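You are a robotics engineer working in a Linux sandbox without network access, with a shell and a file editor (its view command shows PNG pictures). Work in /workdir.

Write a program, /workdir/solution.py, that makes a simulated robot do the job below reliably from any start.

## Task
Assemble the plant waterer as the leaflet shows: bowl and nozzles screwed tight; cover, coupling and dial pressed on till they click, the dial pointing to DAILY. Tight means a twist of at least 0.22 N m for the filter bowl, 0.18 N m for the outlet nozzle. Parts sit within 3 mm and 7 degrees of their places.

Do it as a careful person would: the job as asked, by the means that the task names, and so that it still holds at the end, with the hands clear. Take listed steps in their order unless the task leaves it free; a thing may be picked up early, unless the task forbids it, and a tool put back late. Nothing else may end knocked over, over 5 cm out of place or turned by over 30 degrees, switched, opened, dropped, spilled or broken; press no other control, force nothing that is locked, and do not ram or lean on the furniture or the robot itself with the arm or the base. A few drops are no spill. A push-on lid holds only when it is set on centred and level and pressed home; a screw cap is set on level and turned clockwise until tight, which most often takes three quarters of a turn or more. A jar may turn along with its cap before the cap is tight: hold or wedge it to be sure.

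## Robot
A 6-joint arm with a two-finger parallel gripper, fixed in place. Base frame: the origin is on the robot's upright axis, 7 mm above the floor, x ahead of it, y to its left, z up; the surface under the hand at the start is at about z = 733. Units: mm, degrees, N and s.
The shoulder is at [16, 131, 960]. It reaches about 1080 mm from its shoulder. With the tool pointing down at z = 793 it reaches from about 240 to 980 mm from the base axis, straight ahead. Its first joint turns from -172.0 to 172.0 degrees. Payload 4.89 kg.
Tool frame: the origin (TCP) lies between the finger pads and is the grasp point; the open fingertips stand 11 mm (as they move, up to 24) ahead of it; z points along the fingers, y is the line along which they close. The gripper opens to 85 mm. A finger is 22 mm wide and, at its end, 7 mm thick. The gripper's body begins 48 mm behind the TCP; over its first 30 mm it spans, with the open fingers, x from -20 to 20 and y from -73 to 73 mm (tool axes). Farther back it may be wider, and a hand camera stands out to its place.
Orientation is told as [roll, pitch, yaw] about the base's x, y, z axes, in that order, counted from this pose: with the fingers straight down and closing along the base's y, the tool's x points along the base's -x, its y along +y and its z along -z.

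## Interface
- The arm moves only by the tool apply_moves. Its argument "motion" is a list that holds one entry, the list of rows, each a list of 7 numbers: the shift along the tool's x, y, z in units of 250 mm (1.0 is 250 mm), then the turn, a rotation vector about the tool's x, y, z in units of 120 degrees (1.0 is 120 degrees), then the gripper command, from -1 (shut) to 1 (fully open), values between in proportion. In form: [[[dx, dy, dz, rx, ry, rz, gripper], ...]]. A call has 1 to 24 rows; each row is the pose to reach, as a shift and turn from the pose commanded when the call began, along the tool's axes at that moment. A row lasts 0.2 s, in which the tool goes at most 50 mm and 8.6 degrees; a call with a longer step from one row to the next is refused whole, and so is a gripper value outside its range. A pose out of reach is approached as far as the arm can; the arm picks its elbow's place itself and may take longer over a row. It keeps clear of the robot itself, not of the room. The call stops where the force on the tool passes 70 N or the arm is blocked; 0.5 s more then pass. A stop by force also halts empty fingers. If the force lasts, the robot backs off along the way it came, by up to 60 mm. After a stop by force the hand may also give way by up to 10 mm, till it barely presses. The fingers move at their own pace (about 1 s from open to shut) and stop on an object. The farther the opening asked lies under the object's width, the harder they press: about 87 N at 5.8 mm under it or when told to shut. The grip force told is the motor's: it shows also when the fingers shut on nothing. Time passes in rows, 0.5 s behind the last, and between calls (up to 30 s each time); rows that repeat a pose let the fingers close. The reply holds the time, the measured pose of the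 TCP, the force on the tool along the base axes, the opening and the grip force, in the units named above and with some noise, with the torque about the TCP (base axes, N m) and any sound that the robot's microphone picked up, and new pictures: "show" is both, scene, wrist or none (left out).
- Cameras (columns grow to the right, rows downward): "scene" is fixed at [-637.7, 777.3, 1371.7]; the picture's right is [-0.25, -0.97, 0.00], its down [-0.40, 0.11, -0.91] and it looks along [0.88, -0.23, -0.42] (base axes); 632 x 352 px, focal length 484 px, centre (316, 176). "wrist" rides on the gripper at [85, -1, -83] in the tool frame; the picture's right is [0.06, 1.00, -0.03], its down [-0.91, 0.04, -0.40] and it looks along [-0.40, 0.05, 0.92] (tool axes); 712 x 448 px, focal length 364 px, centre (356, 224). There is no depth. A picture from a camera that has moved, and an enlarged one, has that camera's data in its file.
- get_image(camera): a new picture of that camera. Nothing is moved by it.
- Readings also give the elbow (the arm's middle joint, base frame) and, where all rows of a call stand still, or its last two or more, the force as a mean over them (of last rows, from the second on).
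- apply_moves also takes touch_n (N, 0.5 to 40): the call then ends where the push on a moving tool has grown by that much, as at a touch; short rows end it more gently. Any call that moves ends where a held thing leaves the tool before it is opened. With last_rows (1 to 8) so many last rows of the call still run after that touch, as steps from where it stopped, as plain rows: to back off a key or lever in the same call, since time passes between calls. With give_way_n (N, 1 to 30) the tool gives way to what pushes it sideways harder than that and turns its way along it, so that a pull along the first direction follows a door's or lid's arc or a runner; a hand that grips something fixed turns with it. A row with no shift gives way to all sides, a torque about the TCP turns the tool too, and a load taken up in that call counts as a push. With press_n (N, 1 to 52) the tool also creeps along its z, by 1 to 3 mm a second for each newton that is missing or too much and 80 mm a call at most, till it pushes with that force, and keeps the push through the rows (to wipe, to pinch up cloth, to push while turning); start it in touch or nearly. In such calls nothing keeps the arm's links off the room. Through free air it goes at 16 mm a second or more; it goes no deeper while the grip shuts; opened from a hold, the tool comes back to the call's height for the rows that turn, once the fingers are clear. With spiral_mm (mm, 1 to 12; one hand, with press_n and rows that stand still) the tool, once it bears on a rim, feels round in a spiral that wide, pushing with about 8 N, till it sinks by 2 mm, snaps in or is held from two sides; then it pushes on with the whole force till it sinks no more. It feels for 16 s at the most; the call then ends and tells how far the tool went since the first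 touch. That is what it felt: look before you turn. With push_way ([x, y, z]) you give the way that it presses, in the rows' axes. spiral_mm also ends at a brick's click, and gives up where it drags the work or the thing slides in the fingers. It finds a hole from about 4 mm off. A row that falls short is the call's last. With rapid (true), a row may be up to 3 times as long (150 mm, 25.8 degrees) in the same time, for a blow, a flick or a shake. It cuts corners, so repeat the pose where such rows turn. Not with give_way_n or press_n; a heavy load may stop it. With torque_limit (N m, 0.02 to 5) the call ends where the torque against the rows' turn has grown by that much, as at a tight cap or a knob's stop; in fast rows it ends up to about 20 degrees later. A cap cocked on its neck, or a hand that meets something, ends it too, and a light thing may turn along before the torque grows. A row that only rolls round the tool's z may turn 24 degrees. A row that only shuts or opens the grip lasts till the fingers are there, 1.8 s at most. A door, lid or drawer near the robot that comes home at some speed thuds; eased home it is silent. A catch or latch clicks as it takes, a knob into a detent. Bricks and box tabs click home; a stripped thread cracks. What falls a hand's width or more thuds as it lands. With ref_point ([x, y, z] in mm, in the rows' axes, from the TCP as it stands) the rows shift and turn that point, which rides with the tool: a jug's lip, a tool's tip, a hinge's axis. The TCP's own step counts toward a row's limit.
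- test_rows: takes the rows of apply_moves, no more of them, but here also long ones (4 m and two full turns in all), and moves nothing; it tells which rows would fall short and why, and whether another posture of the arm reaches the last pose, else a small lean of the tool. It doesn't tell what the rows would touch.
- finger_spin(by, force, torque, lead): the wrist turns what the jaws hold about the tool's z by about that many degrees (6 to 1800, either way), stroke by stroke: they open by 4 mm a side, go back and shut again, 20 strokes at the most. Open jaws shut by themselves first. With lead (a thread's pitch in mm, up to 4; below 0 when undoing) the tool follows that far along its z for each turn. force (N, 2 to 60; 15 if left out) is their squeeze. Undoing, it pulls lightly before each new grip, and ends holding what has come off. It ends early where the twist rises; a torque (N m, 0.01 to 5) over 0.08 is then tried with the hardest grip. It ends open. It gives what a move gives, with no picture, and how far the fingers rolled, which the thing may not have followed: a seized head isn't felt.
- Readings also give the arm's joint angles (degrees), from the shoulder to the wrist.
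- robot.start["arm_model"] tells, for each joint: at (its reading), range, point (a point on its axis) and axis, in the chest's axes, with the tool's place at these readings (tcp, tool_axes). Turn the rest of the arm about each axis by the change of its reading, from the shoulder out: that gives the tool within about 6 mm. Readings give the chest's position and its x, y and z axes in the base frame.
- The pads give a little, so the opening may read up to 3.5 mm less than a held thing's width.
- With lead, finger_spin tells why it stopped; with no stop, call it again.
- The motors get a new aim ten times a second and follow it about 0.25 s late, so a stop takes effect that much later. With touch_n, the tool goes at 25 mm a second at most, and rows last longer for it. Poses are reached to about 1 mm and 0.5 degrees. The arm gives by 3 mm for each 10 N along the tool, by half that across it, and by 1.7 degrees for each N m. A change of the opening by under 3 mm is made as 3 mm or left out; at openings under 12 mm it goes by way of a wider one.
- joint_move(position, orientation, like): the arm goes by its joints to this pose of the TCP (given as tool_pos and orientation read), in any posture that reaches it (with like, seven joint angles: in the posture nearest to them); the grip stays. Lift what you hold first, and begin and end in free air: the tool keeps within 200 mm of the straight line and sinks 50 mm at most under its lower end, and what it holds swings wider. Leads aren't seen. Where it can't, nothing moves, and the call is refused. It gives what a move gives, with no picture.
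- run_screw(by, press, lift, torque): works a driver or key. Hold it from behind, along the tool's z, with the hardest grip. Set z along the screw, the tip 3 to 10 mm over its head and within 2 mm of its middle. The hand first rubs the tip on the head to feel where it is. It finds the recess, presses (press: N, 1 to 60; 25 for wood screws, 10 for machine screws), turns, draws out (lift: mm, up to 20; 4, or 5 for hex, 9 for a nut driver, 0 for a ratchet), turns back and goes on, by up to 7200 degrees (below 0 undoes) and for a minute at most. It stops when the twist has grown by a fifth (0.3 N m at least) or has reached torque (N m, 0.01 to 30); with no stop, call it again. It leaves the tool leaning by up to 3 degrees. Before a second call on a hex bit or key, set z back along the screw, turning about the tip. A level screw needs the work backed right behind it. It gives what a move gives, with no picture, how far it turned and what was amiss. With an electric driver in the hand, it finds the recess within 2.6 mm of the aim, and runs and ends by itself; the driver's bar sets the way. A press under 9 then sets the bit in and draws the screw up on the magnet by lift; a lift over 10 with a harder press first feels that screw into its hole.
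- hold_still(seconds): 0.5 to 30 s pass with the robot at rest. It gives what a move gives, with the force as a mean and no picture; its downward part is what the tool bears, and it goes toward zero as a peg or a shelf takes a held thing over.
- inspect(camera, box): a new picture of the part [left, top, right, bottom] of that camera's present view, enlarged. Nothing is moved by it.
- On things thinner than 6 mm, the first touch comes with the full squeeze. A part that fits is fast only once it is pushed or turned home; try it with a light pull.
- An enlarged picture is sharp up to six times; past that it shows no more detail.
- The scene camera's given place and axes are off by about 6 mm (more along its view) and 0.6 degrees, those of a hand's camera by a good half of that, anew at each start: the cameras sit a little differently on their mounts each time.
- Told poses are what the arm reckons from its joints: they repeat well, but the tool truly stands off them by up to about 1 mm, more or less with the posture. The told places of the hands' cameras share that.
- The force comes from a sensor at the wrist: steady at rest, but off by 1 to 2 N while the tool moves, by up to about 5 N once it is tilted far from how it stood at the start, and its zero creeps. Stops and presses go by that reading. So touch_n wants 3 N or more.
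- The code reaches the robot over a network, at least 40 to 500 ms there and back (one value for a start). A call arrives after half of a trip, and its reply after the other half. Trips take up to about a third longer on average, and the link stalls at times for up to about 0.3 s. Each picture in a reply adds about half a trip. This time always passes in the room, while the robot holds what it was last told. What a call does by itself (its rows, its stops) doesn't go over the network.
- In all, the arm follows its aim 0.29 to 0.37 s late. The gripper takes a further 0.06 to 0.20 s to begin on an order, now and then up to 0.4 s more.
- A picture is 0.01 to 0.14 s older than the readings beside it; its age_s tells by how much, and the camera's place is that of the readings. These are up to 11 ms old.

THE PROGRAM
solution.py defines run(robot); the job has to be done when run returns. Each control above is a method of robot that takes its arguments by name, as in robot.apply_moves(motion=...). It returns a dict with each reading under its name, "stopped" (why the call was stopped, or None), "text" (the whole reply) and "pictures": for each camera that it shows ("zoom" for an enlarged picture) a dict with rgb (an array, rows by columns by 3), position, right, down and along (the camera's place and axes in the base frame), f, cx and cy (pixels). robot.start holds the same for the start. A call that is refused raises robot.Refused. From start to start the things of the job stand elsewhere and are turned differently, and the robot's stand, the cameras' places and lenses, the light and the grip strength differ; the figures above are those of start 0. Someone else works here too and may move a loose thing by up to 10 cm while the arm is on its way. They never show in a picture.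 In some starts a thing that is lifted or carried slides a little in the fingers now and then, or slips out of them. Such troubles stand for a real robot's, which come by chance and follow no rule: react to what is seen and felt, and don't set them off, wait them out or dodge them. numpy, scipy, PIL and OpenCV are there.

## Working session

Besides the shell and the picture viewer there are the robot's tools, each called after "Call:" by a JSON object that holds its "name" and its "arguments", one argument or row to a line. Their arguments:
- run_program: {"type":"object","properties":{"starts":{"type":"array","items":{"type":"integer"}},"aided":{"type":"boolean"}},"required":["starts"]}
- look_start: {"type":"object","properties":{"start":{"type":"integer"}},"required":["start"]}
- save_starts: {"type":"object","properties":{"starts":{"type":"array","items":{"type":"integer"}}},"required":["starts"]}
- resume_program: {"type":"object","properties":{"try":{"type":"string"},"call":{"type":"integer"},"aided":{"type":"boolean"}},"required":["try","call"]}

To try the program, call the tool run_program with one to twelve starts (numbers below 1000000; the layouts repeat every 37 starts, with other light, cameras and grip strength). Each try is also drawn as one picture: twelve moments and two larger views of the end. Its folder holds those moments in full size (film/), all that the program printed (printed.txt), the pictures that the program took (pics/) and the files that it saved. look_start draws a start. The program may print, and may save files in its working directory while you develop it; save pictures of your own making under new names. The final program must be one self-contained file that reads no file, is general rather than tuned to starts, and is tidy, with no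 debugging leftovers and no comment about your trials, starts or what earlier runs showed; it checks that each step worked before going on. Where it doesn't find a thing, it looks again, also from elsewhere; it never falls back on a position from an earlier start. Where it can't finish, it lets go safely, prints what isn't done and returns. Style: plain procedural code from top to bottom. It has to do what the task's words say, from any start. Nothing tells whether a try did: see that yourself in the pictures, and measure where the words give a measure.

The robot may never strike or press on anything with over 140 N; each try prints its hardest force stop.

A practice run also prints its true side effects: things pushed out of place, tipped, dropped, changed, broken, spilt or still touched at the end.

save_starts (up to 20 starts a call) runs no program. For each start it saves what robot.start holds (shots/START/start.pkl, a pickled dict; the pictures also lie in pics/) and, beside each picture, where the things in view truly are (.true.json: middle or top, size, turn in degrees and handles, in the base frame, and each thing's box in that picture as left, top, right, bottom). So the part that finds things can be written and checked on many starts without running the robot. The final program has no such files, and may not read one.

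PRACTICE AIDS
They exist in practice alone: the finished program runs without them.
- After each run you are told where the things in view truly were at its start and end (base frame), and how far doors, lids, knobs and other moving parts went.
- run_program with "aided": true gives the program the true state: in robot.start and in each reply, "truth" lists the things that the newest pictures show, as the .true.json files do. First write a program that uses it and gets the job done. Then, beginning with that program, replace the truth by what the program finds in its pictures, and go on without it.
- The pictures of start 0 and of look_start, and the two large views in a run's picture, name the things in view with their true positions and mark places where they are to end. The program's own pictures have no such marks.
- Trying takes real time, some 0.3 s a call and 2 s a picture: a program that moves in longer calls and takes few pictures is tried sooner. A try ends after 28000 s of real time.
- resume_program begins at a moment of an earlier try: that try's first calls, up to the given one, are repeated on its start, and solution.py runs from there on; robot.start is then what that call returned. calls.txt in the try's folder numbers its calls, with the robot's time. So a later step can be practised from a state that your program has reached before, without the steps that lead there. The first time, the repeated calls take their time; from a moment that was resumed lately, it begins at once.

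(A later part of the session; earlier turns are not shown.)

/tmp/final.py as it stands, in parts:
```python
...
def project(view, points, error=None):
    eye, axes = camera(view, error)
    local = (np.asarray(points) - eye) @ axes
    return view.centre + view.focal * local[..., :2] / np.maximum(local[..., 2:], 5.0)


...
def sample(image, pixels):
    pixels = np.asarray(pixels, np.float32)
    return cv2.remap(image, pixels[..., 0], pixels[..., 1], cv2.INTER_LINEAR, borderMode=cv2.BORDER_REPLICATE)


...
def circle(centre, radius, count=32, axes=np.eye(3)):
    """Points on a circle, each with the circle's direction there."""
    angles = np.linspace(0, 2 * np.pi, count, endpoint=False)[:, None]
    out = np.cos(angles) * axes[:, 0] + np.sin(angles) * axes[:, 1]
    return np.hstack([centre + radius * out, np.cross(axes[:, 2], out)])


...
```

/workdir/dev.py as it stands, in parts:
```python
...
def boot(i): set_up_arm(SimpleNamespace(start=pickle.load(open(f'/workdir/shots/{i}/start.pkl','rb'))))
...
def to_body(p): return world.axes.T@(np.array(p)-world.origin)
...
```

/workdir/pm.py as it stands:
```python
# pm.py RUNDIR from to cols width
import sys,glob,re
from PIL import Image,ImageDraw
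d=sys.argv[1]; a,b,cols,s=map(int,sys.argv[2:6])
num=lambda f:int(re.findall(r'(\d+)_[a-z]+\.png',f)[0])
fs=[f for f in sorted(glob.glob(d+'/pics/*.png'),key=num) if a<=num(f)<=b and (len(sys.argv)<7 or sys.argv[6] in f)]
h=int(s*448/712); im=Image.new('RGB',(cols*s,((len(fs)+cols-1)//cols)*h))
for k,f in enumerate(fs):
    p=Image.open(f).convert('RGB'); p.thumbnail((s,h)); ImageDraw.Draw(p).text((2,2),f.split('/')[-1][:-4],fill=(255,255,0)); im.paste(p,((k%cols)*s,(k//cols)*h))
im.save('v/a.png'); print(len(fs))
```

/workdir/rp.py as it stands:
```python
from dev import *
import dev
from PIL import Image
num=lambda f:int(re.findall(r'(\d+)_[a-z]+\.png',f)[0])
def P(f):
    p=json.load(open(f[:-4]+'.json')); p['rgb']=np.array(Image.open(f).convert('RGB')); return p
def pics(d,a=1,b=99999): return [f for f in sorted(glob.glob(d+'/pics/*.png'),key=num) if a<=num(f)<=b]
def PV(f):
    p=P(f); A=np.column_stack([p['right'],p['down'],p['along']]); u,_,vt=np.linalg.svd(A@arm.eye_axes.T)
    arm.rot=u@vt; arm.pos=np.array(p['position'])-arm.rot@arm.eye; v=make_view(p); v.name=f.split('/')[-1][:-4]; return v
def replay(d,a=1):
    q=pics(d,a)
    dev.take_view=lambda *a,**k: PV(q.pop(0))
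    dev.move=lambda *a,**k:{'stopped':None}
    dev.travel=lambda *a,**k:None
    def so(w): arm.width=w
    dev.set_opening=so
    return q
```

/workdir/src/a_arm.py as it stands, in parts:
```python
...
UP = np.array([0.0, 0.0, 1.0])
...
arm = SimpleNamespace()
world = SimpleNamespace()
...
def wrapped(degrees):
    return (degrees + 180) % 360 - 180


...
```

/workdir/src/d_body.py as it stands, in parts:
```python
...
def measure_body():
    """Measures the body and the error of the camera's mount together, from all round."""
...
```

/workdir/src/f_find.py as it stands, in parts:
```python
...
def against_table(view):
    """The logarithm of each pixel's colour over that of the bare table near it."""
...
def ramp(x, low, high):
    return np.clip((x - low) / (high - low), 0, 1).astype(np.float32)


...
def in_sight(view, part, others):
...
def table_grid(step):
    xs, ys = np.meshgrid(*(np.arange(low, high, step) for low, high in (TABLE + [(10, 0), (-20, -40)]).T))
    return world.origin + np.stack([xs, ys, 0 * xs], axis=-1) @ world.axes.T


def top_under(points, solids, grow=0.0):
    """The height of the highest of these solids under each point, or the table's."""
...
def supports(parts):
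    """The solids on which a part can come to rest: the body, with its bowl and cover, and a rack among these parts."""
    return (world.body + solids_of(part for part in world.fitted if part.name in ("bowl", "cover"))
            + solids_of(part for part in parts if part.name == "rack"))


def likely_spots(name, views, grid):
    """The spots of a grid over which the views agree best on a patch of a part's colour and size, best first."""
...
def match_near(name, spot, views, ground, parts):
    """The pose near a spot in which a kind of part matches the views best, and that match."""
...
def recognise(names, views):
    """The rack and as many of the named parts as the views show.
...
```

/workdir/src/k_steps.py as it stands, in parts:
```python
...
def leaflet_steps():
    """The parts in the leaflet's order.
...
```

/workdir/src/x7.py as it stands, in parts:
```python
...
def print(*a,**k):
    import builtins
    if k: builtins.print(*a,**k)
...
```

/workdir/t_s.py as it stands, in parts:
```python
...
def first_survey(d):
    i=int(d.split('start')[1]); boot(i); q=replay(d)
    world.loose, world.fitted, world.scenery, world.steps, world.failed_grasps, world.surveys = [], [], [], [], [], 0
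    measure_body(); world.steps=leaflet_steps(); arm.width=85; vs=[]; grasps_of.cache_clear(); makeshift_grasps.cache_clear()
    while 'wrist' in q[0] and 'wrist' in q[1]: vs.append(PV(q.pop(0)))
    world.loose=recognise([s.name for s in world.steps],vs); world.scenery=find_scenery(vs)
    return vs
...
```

View /workdir/v/c1.png

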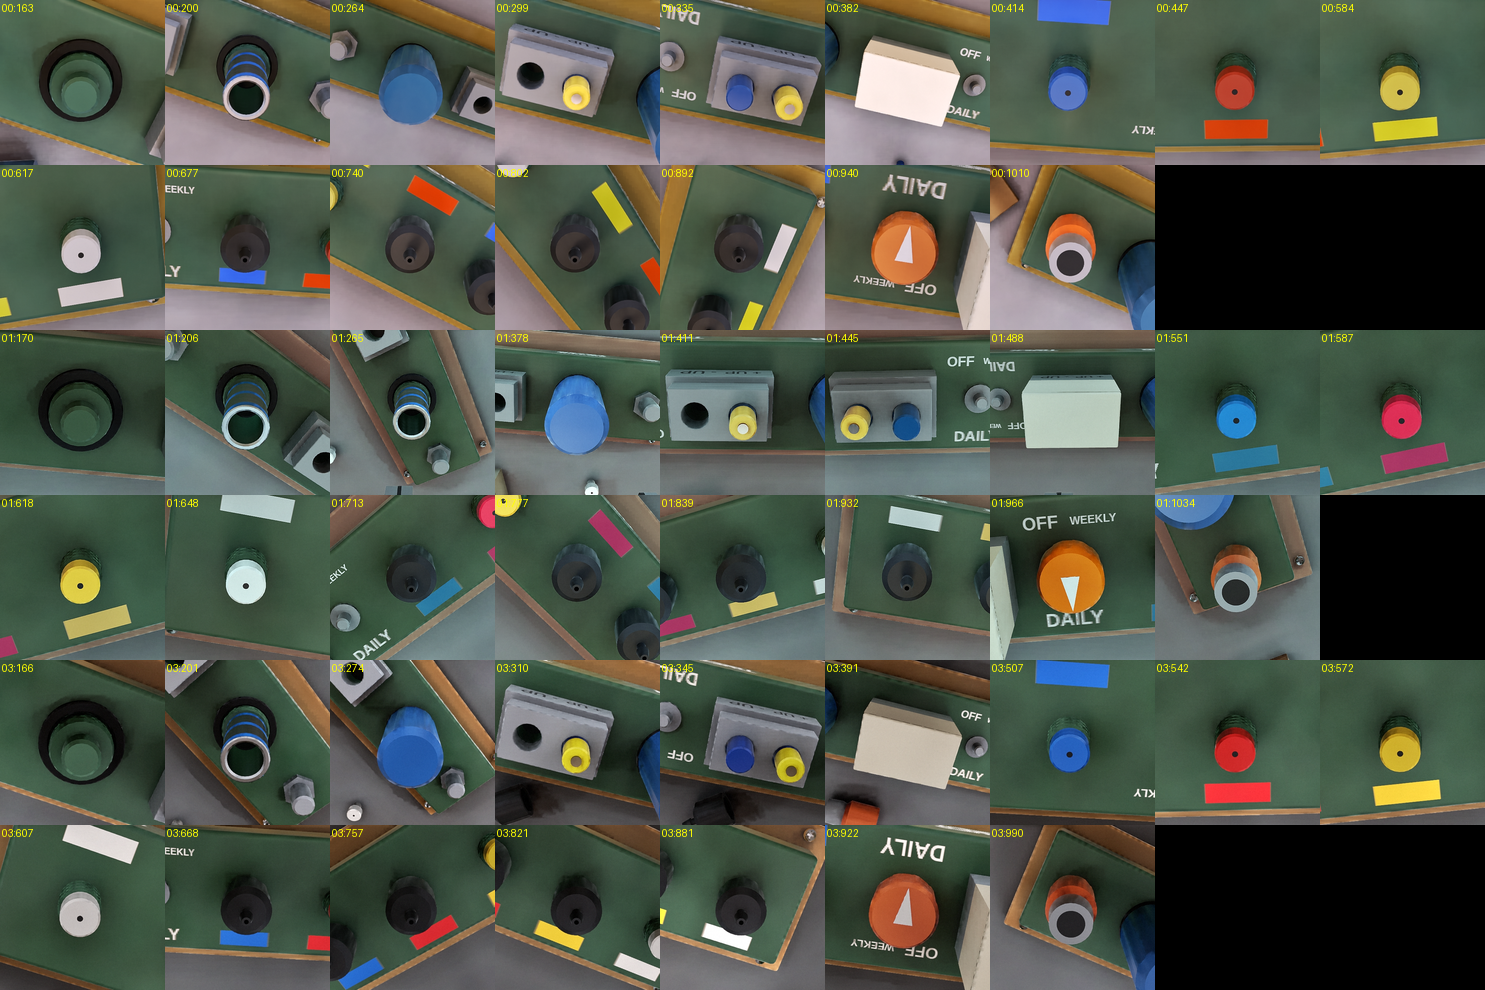

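View /workdir/v/c2.png

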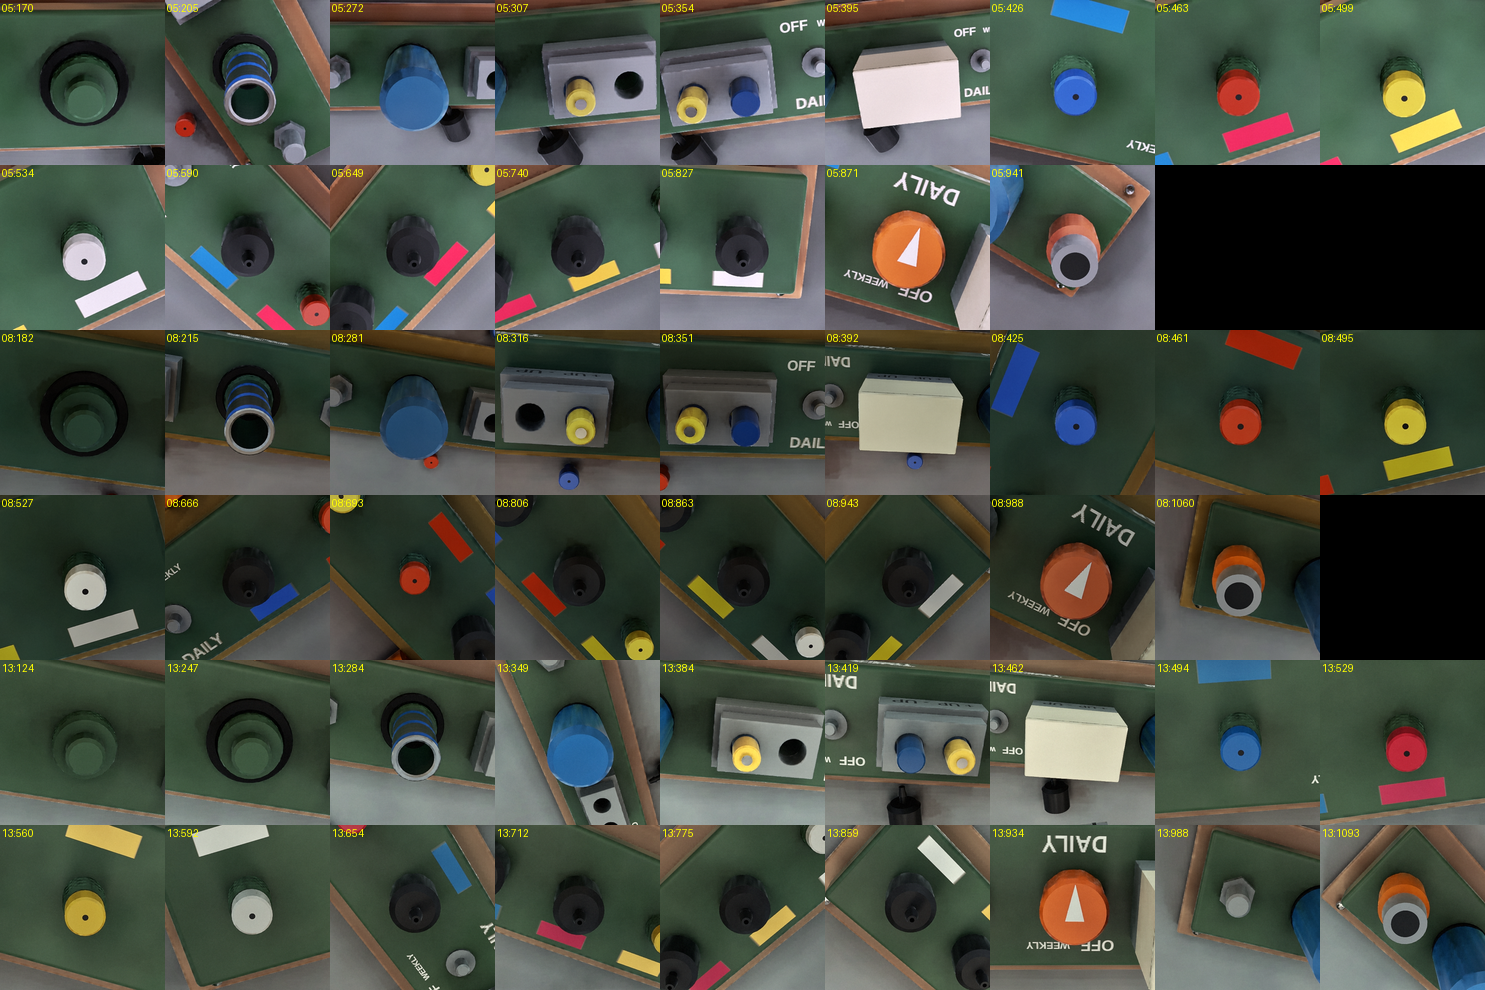

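```bash
cd /workdir && python pm.py runs/038_start1000 448 470 4 370; cp v/a.png v/c1.png; python pm.py runs/038_start1000 520 584 5 300; python - <<'E'
from PIL import Image
a,b=Image.open('/workdir/v/c1.png'),Image.open('/workdir/v/a.png'); m=Image.new('RGB',(1500,a.height+b.height)); m.paste(a); m.paste(b,(0,a.height)); m.save('/workdir/v/a.png')
E
```

```text
9
21
```

View /workdir/v/a.png

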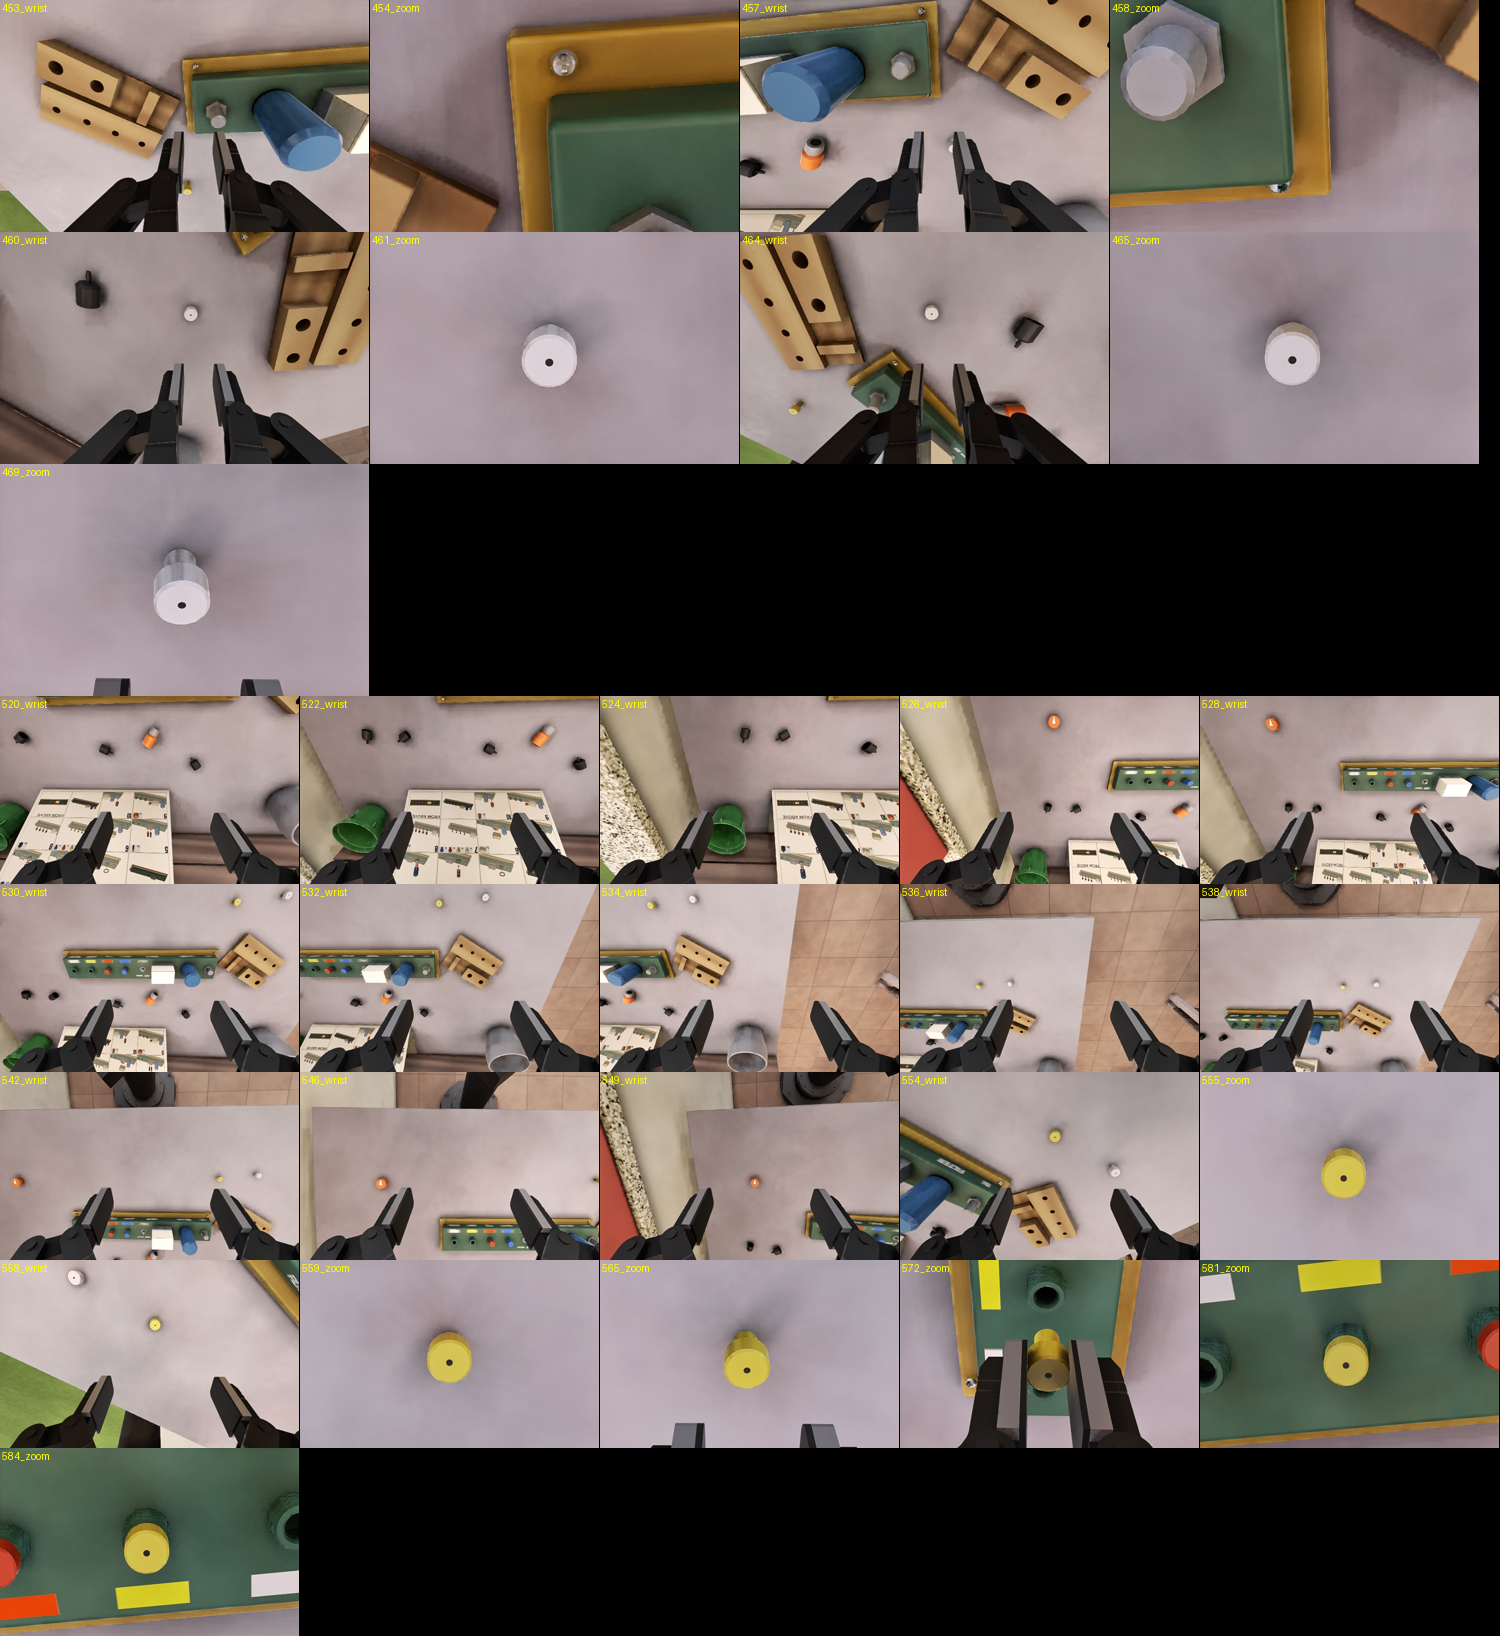

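```bash
cd /workdir && cat >> rp.py <<'E'
def boot_run(d):
    i=int(d.split('start')[1])
    if os.path.exists(f'shots/{i}'): return boot(i)
    raise SystemExit(f'no shot {i}')
E
cat > t_y.py <<'E'
from t_s import *
dev.log=lambda *a:None
mn=dev.match_near; seen=[]
def f(name,*a):
    p,m=mn(name,*a)
    if p: seen.append((name,m,p))
    return p,m
dev.match_near=f
def hue(p,vs):
    o=[]
    for v in vs:
        if in_sight(v,p,world.body):
            if not hasattr(v,'at'): v.at=against_table(v)
            r,g,b=sample(v.at,project(v,circle(p.centre+5*UP,3,8)[:,:3])[None])[0].mean(0); t=r-(g+b)/2+.866j*(g-b); o.append((np.angle(t,deg=True),abs(t),max(r,g,b)))
    return np.median(o,0)
for d in sys.argv[1:]:
    seen.clear(); vs=first_survey(d); s=d[5:]
    for n in ('yellow dripper','red dripper','blue dripper','white dripper','dial'):
        c=sorted([x for x in seen if x[0]==n],key=lambda x:-x[1]); h=hue(c[0][2],vs); s+=f' | {n[:3]} {c[0][1]:.2f} h{h[0]:.0f} s{h[1]:.1f} l{h[2]:.1f} n{len(c)}'
        if len(sys.argv)==2 and n[0]=='y':
            for _,m,p in c[:5]: print(round(m,2),p.centre,hue(p,vs))
            p,m=mn(n,np.array([84,528,world.table]),vs,supports([]),[]); print('real',m,p.centre,hue(p,vs))
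    print(s,flush=True)
E
echo ok
```

```text
ok
```

Call:
{"name": "save_starts", "arguments": {
  "starts": [36,104,105,109,102,89,1000,2001,3003,4005,5008,6013,18,19,20,21,22,23]
}}

```text
shots/36: start.pkl, pics/000_scene.true.json, pics/000_wrist.true.json
shots/104: start.pkl, pics/000_scene.true.json, pics/000_wrist.true.json
shots/105: start.pkl, pics/000_scene.true.json, pics/000_wrist.true.json
shots/109: start.pkl, pics/000_scene.true.json, pics/000_wrist.true.json
shots/102: start.pkl, pics/000_scene.true.json, pics/000_wrist.true.json
shots/89: start.pkl, pics/000_scene.true.json, pics/000_wrist.true.json
shots/1000: start.pkl, pics/000_scene.true.json, pics/000_wrist.true.json
shots/2001: start.pkl, pics/000_scene.true.json, pics/000_wrist.true.json
shots/3003: start.pkl, pics/000_scene.true.json, pics/000_wrist.true.json
shots/4005: start.pkl, pics/000_scene.true.json, pics/000_wrist.true.json
shots/5008: start.pkl, pics/000_scene.true.json, pics/000_wrist.true.json
shots/6013: start.pkl, pics/000_scene.true.json, pics/000_wrist.true.json
shots/18: start.pkl, pics/000_scene.true.json, pics/000_wrist.true.json
shots/19: start.pkl, pics/000_scene.true.json, pics/000_wrist.true.json
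shots/20: start.pkl, pics/000_scene.true.json, pics/000_wrist.true.json
shots/21: start.pkl, pics/000_scene.true.json, pics/000_wrist.true.json
shots/22: start.pkl, pics/000_scene.true.json, pics/000_wrist.true.json
shots/23: start.pkl, pics/000_scene.true.json, pics/000_wrist.true.json
```

```bash
cd /workdir && export OMP_NUM_THREADS=1 OPENBLAS_NUM_THREADS=1; python t_y.py runs/038_start1000; (python t_y.py runs/033_start* runs/034_start3[1-5] runs/031_start1[89] runs/031_start20 > /tmp/y1.txt &  python t_y.py runs/037_start* runs/038_start[2-6]* runs/031_start2[1-3] > /tmp/y2.txt; wait); cat /tmp/y1.txt /tmp/y2.txt
```

```text
0.5 [ 83.64 527.68 748.57] [61.27  0.51  0.16]
0.48 [226.86 670.48 745.72] [50.65  0.68 -0.39]
0.47 [563.52 393.07 745.72] [55.39  0.52 -0.29]
0.38 [218.56 667.75 751.37] [47.65  0.76 -0.18]
0.38 [500.99 343.71 745.72] [49.08  0.81 -0.27]
real 0.5045188737543691 [ 83.57 527.57 748.57] [61.26  0.51  0.16]
038_start1000 | yel 0.50 h61 s0.5 l0.2 n23 | red 0.66 h18 s0.8 l0.0 n1 | blu 0.69 h-147 s0.7 l0.0 n1 | whi 0.48 h171 s0.0 l0.3 n22 | dia 0.65 h49 s0.2 l0.4 n1
Still running in the background as job /tmp/bash_jobs.1000/f36a535ddc81 (pid 29393).
```

```bash
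cd /workdir; for k in $(seq 100); do [ -f /tmp/bash_jobs.1000/f36a535ddc81/rc ] && break; sleep 5; done; cat /tmp/y1.txt /tmp/y2.txt; cmp solution.py final_v2.py && echo same
```

```text
033_start24 | yel 0.73 h55 s0.9 l0.5 n1 | red 0.70 h5 s1.1 l0.3 n1 | blu 0.72 h-149 s0.9 l0.3 n1 | whi 0.56 h40 s0.0 l0.4 n1 | dia 0.71 h19 s0.2 l0.6 n1
033_start25 | yel 0.69 h56 s1.3 l0.3 n1 | red 0.78 h8 s1.3 l0.3 n1 | blu 0.75 h-151 s1.1 l0.2 n1 | whi 0.53 h74 s0.0 l0.3 n17 | dia 0.67 h27 s0.4 l0.6 n1
033_start26 | yel 0.66 h54 s0.9 l0.5 n1 | red 0.69 h1 s1.1 l0.2 n1 | blu 0.72 h-152 s0.9 l0.2 n1 | whi 0.57 h47 s0.0 l0.4 n1 | dia 0.71 h22 s0.3 l0.7 n1
033_start27 | yel 0.66 h56 s1.1 l0.3 n1 | red 0.68 h13 s1.2 l0.3 n1 | blu 0.66 h-147 s0.9 l0.2 n1 | whi 0.60 h38 s0.0 l0.4 n1 | dia 0.73 h17 s0.3 l0.6 n1
033_start28 | yel 0.66 h56 s1.1 l0.2 n1 | red 0.74 h10 s1.3 l0.2 n1 | blu 0.73 h-154 s0.9 l0.1 n1 | whi 0.55 h6 s0.0 l0.4 n20 | dia 0.75 h40 s0.6 l0.5 n1
033_start29 | yel 0.49 h51 s0.4 l0.2 n22 | red 0.53 h-8 s0.8 l0.1 n21 | blu 0.75 h-156 s0.7 l0.1 n1 | whi 0.57 h-132 s0.1 l0.3 n1 | dia 0.67 h3 s0.2 l0.5 n1
034_start31 | yel 0.70 h55 s0.9 l0.4 n1 | red 0.70 h9 s1.1 l0.3 n1 | blu 0.69 h-146 s0.9 l0.2 n1 | whi 0.54 h53 s0.1 l0.4 n19 | dia 0.75 h26 s0.3 l0.7 n1
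034_start32 | yel 0.71 h58 s0.9 l0.4 n1 | red 0.71 h8 s1.2 l0.2 n1 | blu 0.75 h-150 s1.0 l0.3 n1 | whi 0.59 h129 s0.0 l0.4 n1 | dia 0.62 h25 s0.2 l0.4 n1
034_start33 | yel 0.63 h50 s0.6 l0.5 n1 | red 0.65 h-12 s0.8 l0.3 n1 | blu 0.72 h-155 s0.8 l0.1 n1 | whi 0.67 h90 s0.0 l0.4 n1 | dia 0.68 h23 s0.2 l0.6 n1
034_start34 | yel 0.67 h51 s0.8 l0.3 n1 | red 0.70 h-8 s1.0 l0.2 n1 | blu 0.77 h-157 s0.7 l0.0 n1 | whi 0.58 h42 s0.0 l0.3 n1 | dia 0.68 h20 s0.3 l0.5 n1
034_start35 | yel 0.78 h55 s1.0 l0.6 n1 | red 0.59 h-12 s1.1 l0.5 n1 | blu 0.76 h-155 s1.1 l0.5 n1 | whi 0.56 h101 s0.0 l0.6 n2 | dia 0.76 h32 s0.2 l0.6 n1
031_start18 | yel 0.61 h52 s1.1 l0.5 n1 | red 0.72 h-11 s1.1 l0.6 n1 | blu 0.78 h-157 s1.1 l0.3 n1 | whi 0.66 h44 s0.0 l0.5 n1 | dia 0.76 h14 s0.4 l0.8 n1
031_start19 | yel 0.73 h57 s0.8 l0.4 n1 | red 0.75 h17 s1.1 l0.3 n1 | blu 0.73 h-146 s0.7 l0.3 n1 | whi 0.67 h47 s0.0 l0.5 n1 | dia 0.68 h19 s0.5 l0.6 n1
031_start20 | yel 0.79 h57 s1.1 l0.5 n1 | red 0.68 h19 s1.5 l0.4 n1 | blu 0.75 h-145 s1.0 l0.5 n1 | whi 0.68 h40 s0.1 l0.6 n1 | dia 0.79 h32 s0.7 l0.6 n1
037_start102 | yel 0.65 h52 s1.1 l0.4 n1 | red 0.65 h-7 s1.4 l0.3 n1 | blu 0.73 h-155 s1.1 l0.3 n1 | whi 0.56 h72 s0.0 l0.6 n19 | dia 0.65 h15 s0.6 l0.6 n1
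037_start104 | yel 0.68 h61 s0.8 l0.3 n1 | red 0.68 h22 s1.4 l0.2 n1 | blu 0.72 h-147 s0.8 l0.2 n1 | whi 0.53 h152 s0.0 l0.3 n18 | dia 0.79 h50 s0.2 l0.3 n1
037_start105 | yel 0.67 h57 s0.9 l0.4 n1 | red 0.69 h12 s1.2 l0.4 n1 | blu 0.66 h-148 s0.9 l0.3 n1 | whi 0.62 h107 s0.0 l0.5 n1 | dia 0.69 h30 s0.3 l0.4 n1
037_start109 | yel 0.76 h53 s1.0 l0.5 n1 | red 0.51 h-9 s1.1 l0.5 n22 | blu 0.77 h-154 s1.0 l0.3 n1 | whi 0.51 h57 s0.0 l0.4 n18 | dia 0.66 h25 s0.2 l0.4 n1
037_start36 | yel 0.76 h58 s1.1 l0.5 n1 | red 0.72 h4 s1.4 l0.4 n1 | blu 0.74 h-152 s1.1 l0.4 n1 | whi 0.65 h-3 s0.0 l0.5 n1 | dia 0.74 h31 s0.3 l0.4 n1
037_start89 | yel 0.66 h53 s0.8 l0.5 n1 | red 0.56 h1 s1.2 l0.3 n1 | blu 0.62 h-145 s0.7 l0.1 n1 | whi 0.58 h-115 s0.0 l0.5 n1 | dia 0.65 h14 s0.2 l0.6 n1
038_start2001 | yel 0.69 h55 s0.7 l0.5 n1 | red 0.69 h-7 s1.2 l0.5 n1 | blu 0.75 h-157 s1.1 l0.5 n1 | whi 0.70 h-135 s0.0 l0.6 n1 | dia 0.82 h45 s0.4 l0.7 n1
038_start3003 | yel 0.75 h54 s1.2 l0.6 n1 | red 0.62 h4 s1.3 l0.5 n1 | blu 0.74 h-152 s1.1 l0.5 n1 | whi 0.66 h54 s0.0 l0.7 n1 | dia 0.71 h18 s0.3 l0.7 n1
038_start4005 | yel 0.77 h56 s1.1 l0.4 n1 | red 0.71 h10 s1.2 l0.3 n1 | blu 0.80 h-151 s1.0 l0.3 n1 | whi 0.65 h26 s0.1 l0.4 n1 | dia 0.78 h26 s0.4 l0.6 n1
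038_start5008 | yel 0.75 h59 s1.0 l0.5 n1 | red 0.74 h20 s1.3 l0.4 n1 | blu 0.74 h-143 s0.9 l0.4 n1 | whi 0.66 h141 s0.0 l0.6 n1 | dia 0.71 h24 s0.3 l0.6 n1
038_start6013 | yel 0.74 h53 s1.0 l0.3 n1 | red 0.76 h-3 s1.2 l0.2 n1 | blu 0.78 h-154 s0.9 l0.1 n1 | whi 0.46 h40 s0.0 l0.2 n16 | dia 0.81 h29 s0.6 l0.6 n1
031_start21 | yel 0.78 h55 s1.4 l0.6 n1 | red 0.69 h17 s1.7 l0.5 n1 | blu 0.77 h-146 s1.2 l0.4 n1 | whi 0.70 h24 s0.1 l0.6 n1 | dia 0.81 h15 s0.6 l0.8 n1
031_start22 | yel 0.54 h57 s0.7 l0.2 n24 | red 0.62 h4 s1.0 l0.2 n1 | blu 0.65 h-152 s0.7 l0.2 n1 | whi 0.54 h176 s0.0 l0.4 n20 | dia 0.61 h32 s0.2 l0.5 n1
031_start23 | yel 0.77 h54 s1.3 l0.5 n1 | red 0.71 h-4 s1.3 l0.5 n1 | blu 0.70 h-156 s1.3 l0.4 n1 | whi 0.58 h45 s0.0 l0.5 n1 | dia 0.72 h22 s0.6 l0.6 n1
same
```

```bash
cd /workdir && cat > t_y2.py <<'E'
from rp import *
dev.log=lambda *a:None; cv2.setNumThreads(1)
for d in sys.argv[1:]:
    i=int(d.split('start')[1]); boot(i); q=replay(d)
    world.loose, world.fitted, world.scenery, world.steps, world.failed_grasps, world.surveys = [], [], [], [], [], 0
    measure_body(); world.steps=leaflet_steps(); arm.width=85; vs=[]
    while 'wrist' in q[0] and 'wrist' in q[1]: vs.append(PV(q.pop(0)))
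    L=recognise([s.name for s in world.steps],vs); ground=supports(L[:1]); g=table_grid(4); g[...,2]=top_under(g,[s for s in ground if s.colour])
    def score(n):
        real=[p for p in L if p.name==n]; oth=[p for p in L[1:] if p.name!=n]; r,f=[0]*len(real),(0,None)
        for k,s in enumerate(likely_spots(n,vs,g)):
            if k>15: break
            p,m=match_near(n,s,vs,ground,oth)
            if not p: continue
            e=[np.linalg.norm(p.centre-x.centre) for x in real]
            if min(e)<30: r[np.argmin(e)]=max(r[np.argmin(e)],m)
            elif m>f[0]: f=(m,to_body(p.centre)[1])
        return f'{min(r):.2f}/{f[0]:.2f}'+(f'@{f[1]:.0f}' if f[0]>.35 else '')
    s=d[10:]+' red '+score('red dripper')+' whi '+score('white dripper')+' | yel '+score('yellow dripper')+' bat '+score('battery')
    for v in vs:
        t=against_table(v); r,gr,b=np.moveaxis(t,2,0); tint=r-(gr+b)/2+.866j*(gr-b)
        v.maps['yellow']=np.uint8(255*ramp(np.abs(wrapped(np.angle(tint,deg=True)-54)),22,10)*ramp(np.abs(tint)+0.6*t.max(axis=2),0.3,0.7))
    print(s+' | new yel '+score('yellow dripper')+' bat '+score('battery'),flush=True)
E
export OMP_NUM_THREADS=1 OPENBLAS_NUM_THREADS=1
(python t_y2.py runs/038_start1000 runs/033_start* runs/034_start3[1-5] runs/031_start1[89] > /tmp/y1.txt 2>&1 &  python t_y2.py runs/031_start2[0-3] runs/037_start* runs/038_start[2-6]*  > /tmp/y2.txt 2>&1; wait); cat /tmp/y1.txt /tmp/y2.txt
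```

```text
Still running in the background as job /tmp/bash_jobs.1000/f37c28a25647 (pid 29439).
```

```bash
cd /workdir; for k in $(seq 110); do [ -f /tmp/bash_jobs.1000/f37c28a25647/rc ] && break; sleep 5; done; cat /tmp/y1.txt /tmp/y2.txt
```

```text
tart1000 red 0.66/0.16 whi 0.48/0.30 | yel 0.50/0.38@-39 bat 0.00/0.29 | new yel 0.55/0.28 bat 0.00/0.32
tart24 red 0.70/0.25 whi 0.56/0.35 | yel 0.73/0.33 bat 0.69/0.32 | new yel 0.75/0.42@34 bat 0.69/0.32
tart25 red 0.78/0.42@39 whi 0.53/0.31 | yel 0.70/0.34 bat 0.73/0.30 | new yel 0.69/0.37@-28 bat 0.73/0.30
tart26 red 0.69/0.27 whi 0.57/0.52@467 | yel 0.66/0.24 bat 0.72/0.32 | new yel 0.67/0.31 bat 0.76/0.32
tart27 red 0.68/0.38@-27 whi 0.60/0.36@-28 | yel 0.66/0.37@-27 bat 0.71/0.28 | new yel 0.66/0.38@-27 bat 0.73/0.30
tart28 red 0.74/0.24 whi 0.55/0.33 | yel 0.66/0.29 bat 0.70/0.27 | new yel 0.65/0.30 bat 0.74/0.33
tart29 red 0.53/0.31 whi 0.57/0.31 | yel 0.49/0.24 bat 0.62/0.36@-28 | new yel 0.53/0.30 bat 0.66/0.36@-28
tart31 red 0.70/0.33 whi 0.54/0.36@-27 | yel 0.70/0.36@-27 bat 0.77/0.38@-28 | new yel 0.70/0.41@-63 bat 0.76/0.39@-20
tart32 red 0.71/0.28 whi 0.59/0.30 | yel 0.71/0.27 bat 0.70/0.25 | new yel 0.73/0.37@94 bat 0.74/0.32
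tart33 red 0.65/0.28 whi 0.67/0.34 | yel 0.63/0.47@38 bat 0.68/0.35 | new yel 0.67/0.35 bat 0.73/0.35
tart34 red 0.70/0.30 whi 0.58/0.32 | yel 0.67/0.33 bat 0.73/0.34 | new yel 0.69/0.36@-43 bat 0.75/0.43@-45
tart35 red 0.59/0.15 whi 0.56/0.32 | yel 0.78/0.32 bat 0.00/0.25 | new yel 0.78/0.35 bat 0.73/0.28
tart18 red 0.72/0.29 whi 0.66/0.34 | yel 0.62/0.29 bat 0.73/0.31 | new yel 0.62/0.35@-26 bat 0.73/0.31
tart19 red 0.75/0.32 whi 0.67/0.36@391 | yel 0.73/0.32 bat 0.75/0.27 | new yel 0.74/0.33 bat 0.75/0.30
tart20 red 0.68/0.28 whi 0.68/0.40@429 | yel 0.79/0.33 bat 0.70/0.26 | new yel 0.79/0.31 bat 0.69/0.30
tart21 red 0.69/0.28 whi 0.70/0.31 | yel 0.78/0.33 bat 0.00/0.24 | new yel 0.78/0.23 bat 0.76/0.32
tart22 red 0.62/0.29 whi 0.54/0.39@-26 | yel 0.54/0.35 bat 0.63/0.29 | new yel 0.57/0.31 bat 0.68/0.35@-42
tart23 red 0.71/0.29 whi 0.58/0.37@-27 | yel 0.77/0.38@38 bat 0.74/0.26 | new yel 0.77/0.37@-27 bat 0.74/0.28
tart102 red 0.65/0.30 whi 0.56/0.33 | yel 0.65/0.32 bat 0.75/0.33 | new yel 0.64/0.33 bat 0.75/0.28
tart104 red 0.68/0.20 whi 0.53/0.27 | yel 0.69/0.25 bat 0.72/0.33 | new yel 0.70/0.29 bat 0.75/0.33
tart105 red 0.69/0.27 whi 0.62/0.36@-28 | yel 0.67/0.39@-38 bat 0.00/0.25 | new yel 0.68/0.33 bat 0.00/0.36@-43
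tart109 red 0.51/0.26 whi 0.51/0.35 | yel 0.76/0.28 bat 0.70/0.32 | new yel 0.77/0.32 bat 0.69/0.32
tart36 red 0.73/0.31 whi 0.65/0.30 | yel 0.76/0.26 bat 0.72/0.29 | new yel 0.77/0.30 bat 0.75/0.29
tart89 red 0.57/0.30 whi 0.58/0.36@-29 | yel 0.66/0.34 bat 0.67/0.32 | new yel 0.68/0.33 bat 0.70/0.32
tart2001 red 0.74/0.28 whi 0.70/0.37@459 | yel 0.70/0.30 bat 0.74/0.28 | new yel 0.74/0.38@22 bat 0.81/0.35
tart3003 red 0.62/0.35@-28 whi 0.66/0.41@290 | yel 0.75/0.35 bat 0.72/0.31 | new yel 0.76/0.37@-28 bat 0.72/0.31
tart4005 red 0.71/0.42@39 whi 0.65/0.53@458 | yel 0.78/0.34 bat 0.00/0.31 | new yel 0.78/0.35 bat 0.00/0.31
tart5008 red 0.75/0.40@395 whi 0.66/0.33 | yel 0.75/0.32 bat 0.00/0.27 | new yel 0.76/0.41@-43 bat 0.75/0.35@-43
tart6013 red 0.76/0.26 whi 0.46/0.29 | yel 0.74/0.31 bat 0.78/0.32 | new yel 0.73/0.41@27 bat 0.00/0.32
```

```bash
cd /workdir && cmp solution.py final_v2.py && echo same && python -m py_compile solution.py && echo compiles && wc -l solution.py && grep -nE "open\(|truth|pickle|imwrite|imread|np\.load|np\.save" solution.py; grep -nE "^(import|from) " solution.py
```

```text
same
compiles
1976 solution.py
2:from functools import cache
3:from itertools import chain, combinations, product
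4:from types import SimpleNamespace
6:import cv2
7:import numpy as np
8:from scipy.ndimage import grey_opening
9:from scipy.spatial.transform import Rotation
```

```bash
tail -n 40 /tmp/bash_jobs.1000/f37c28a25647/stdout; tail -n 5 /tmp/bash_jobs.1000/f37c28a25647/stderr
```

```text
tart1000 red 0.66/0.16 whi 0.48/0.30 | yel 0.50/0.38@-39 bat 0.00/0.29 | new yel 0.55/0.28 bat 0.00/0.32
tart24 red 0.70/0.25 whi 0.56/0.35 | yel 0.73/0.33 bat 0.69/0.32 | new yel 0.75/0.42@34 bat 0.69/0.32
tart25 red 0.78/0.42@39 whi 0.53/0.31 | yel 0.70/0.34 bat 0.73/0.30 | new yel 0.69/0.37@-28 bat 0.73/0.30
tart26 red 0.69/0.27 whi 0.57/0.52@467 | yel 0.66/0.24 bat 0.72/0.32 | new yel 0.67/0.31 bat 0.76/0.32
tart27 red 0.68/0.38@-27 whi 0.60/0.36@-28 | yel 0.66/0.37@-27 bat 0.71/0.28 | new yel 0.66/0.38@-27 bat 0.73/0.30
tart28 red 0.74/0.24 whi 0.55/0.33 | yel 0.66/0.29 bat 0.70/0.27 | new yel 0.65/0.30 bat 0.74/0.33
tart29 red 0.53/0.31 whi 0.57/0.31 | yel 0.49/0.24 bat 0.62/0.36@-28 | new yel 0.53/0.30 bat 0.66/0.36@-28
tart31 red 0.70/0.33 whi 0.54/0.36@-27 | yel 0.70/0.36@-27 bat 0.77/0.38@-28 | new yel 0.70/0.41@-63 bat 0.76/0.39@-20
tart32 red 0.71/0.28 whi 0.59/0.30 | yel 0.71/0.27 bat 0.70/0.25 | new yel 0.73/0.37@94 bat 0.74/0.32
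tart33 red 0.65/0.28 whi 0.67/0.34 | yel 0.63/0.47@38 bat 0.68/0.35 | new yel 0.67/0.35 bat 0.73/0.35
tart34 red 0.70/0.30 whi 0.58/0.32 | yel 0.67/0.33 bat 0.73/0.34 | new yel 0.69/0.36@-43 bat 0.75/0.43@-45
tart35 red 0.59/0.15 whi 0.56/0.32 | yel 0.78/0.32 bat 0.00/0.25 | new yel 0.78/0.35 bat 0.73/0.28
tart18 red 0.72/0.29 whi 0.66/0.34 | yel 0.62/0.29 bat 0.73/0.31 | new yel 0.62/0.35@-26 bat 0.73/0.31
tart19 red 0.75/0.32 whi 0.67/0.36@391 | yel 0.73/0.32 bat 0.75/0.27 | new yel 0.74/0.33 bat 0.75/0.30
tart20 red 0.68/0.28 whi 0.68/0.40@429 | yel 0.79/0.33 bat 0.70/0.26 | new yel 0.79/0.31 bat 0.69/0.30
tart21 red 0.69/0.28 whi 0.70/0.31 | yel 0.78/0.33 bat 0.00/0.24 | new yel 0.78/0.23 bat 0.76/0.32
tart22 red 0.62/0.29 whi 0.54/0.39@-26 | yel 0.54/0.35 bat 0.63/0.29 | new yel 0.57/0.31 bat 0.68/0.35@-42
tart23 red 0.71/0.29 whi 0.58/0.37@-27 | yel 0.77/0.38@38 bat 0.74/0.26 | new yel 0.77/0.37@-27 bat 0.74/0.28
tart102 red 0.65/0.30 whi 0.56/0.33 | yel 0.65/0.32 bat 0.75/0.33 | new yel 0.64/0.33 bat 0.75/0.28
tart104 red 0.68/0.20 whi 0.53/0.27 | yel 0.69/0.25 bat 0.72/0.33 | new yel 0.70/0.29 bat 0.75/0.33
tart105 red 0.69/0.27 whi 0.62/0.36@-28 | yel 0.67/0.39@-38 bat 0.00/0.25 | new yel 0.68/0.33 bat 0.00/0.36@-43
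tart109 red 0.51/0.26 whi 0.51/0.35 | yel 0.76/0.28 bat 0.70/0.32 | new yel 0.77/0.32 bat 0.69/0.32
tart36 red 0.73/0.31 whi 0.65/0.30 | yel 0.76/0.26 bat 0.72/0.29 | new yel 0.77/0.30 bat 0.75/0.29
tart89 red 0.57/0.30 whi 0.58/0.36@-29 | yel 0.66/0.34 bat 0.67/0.32 | new yel 0.68/0.33 bat 0.70/0.32
tart2001 red 0.74/0.28 whi 0.70/0.37@459 | yel 0.70/0.30 bat 0.74/0.28 | new yel 0.74/0.38@22 bat 0.81/0.35
tart3003 red 0.62/0.35@-28 whi 0.66/0.41@290 | yel 0.75/0.35 bat 0.72/0.31 | new yel 0.76/0.37@-28 bat 0.72/0.31
tart4005 red 0.71/0.42@39 whi 0.65/0.53@458 | yel 0.78/0.34 bat 0.00/0.31 | new yel 0.78/0.35 bat 0.00/0.31
tart5008 red 0.75/0.40@395 whi 0.66/0.33 | yel 0.75/0.32 bat 0.00/0.27 | new yel 0.76/0.41@-43 bat 0.75/0.35@-43
tart6013 red 0.76/0.26 whi 0.46/0.29 | yel 0.74/0.31 bat 0.78/0.32 | new yel 0.73/0.41@27 bat 0.00/0.32
```

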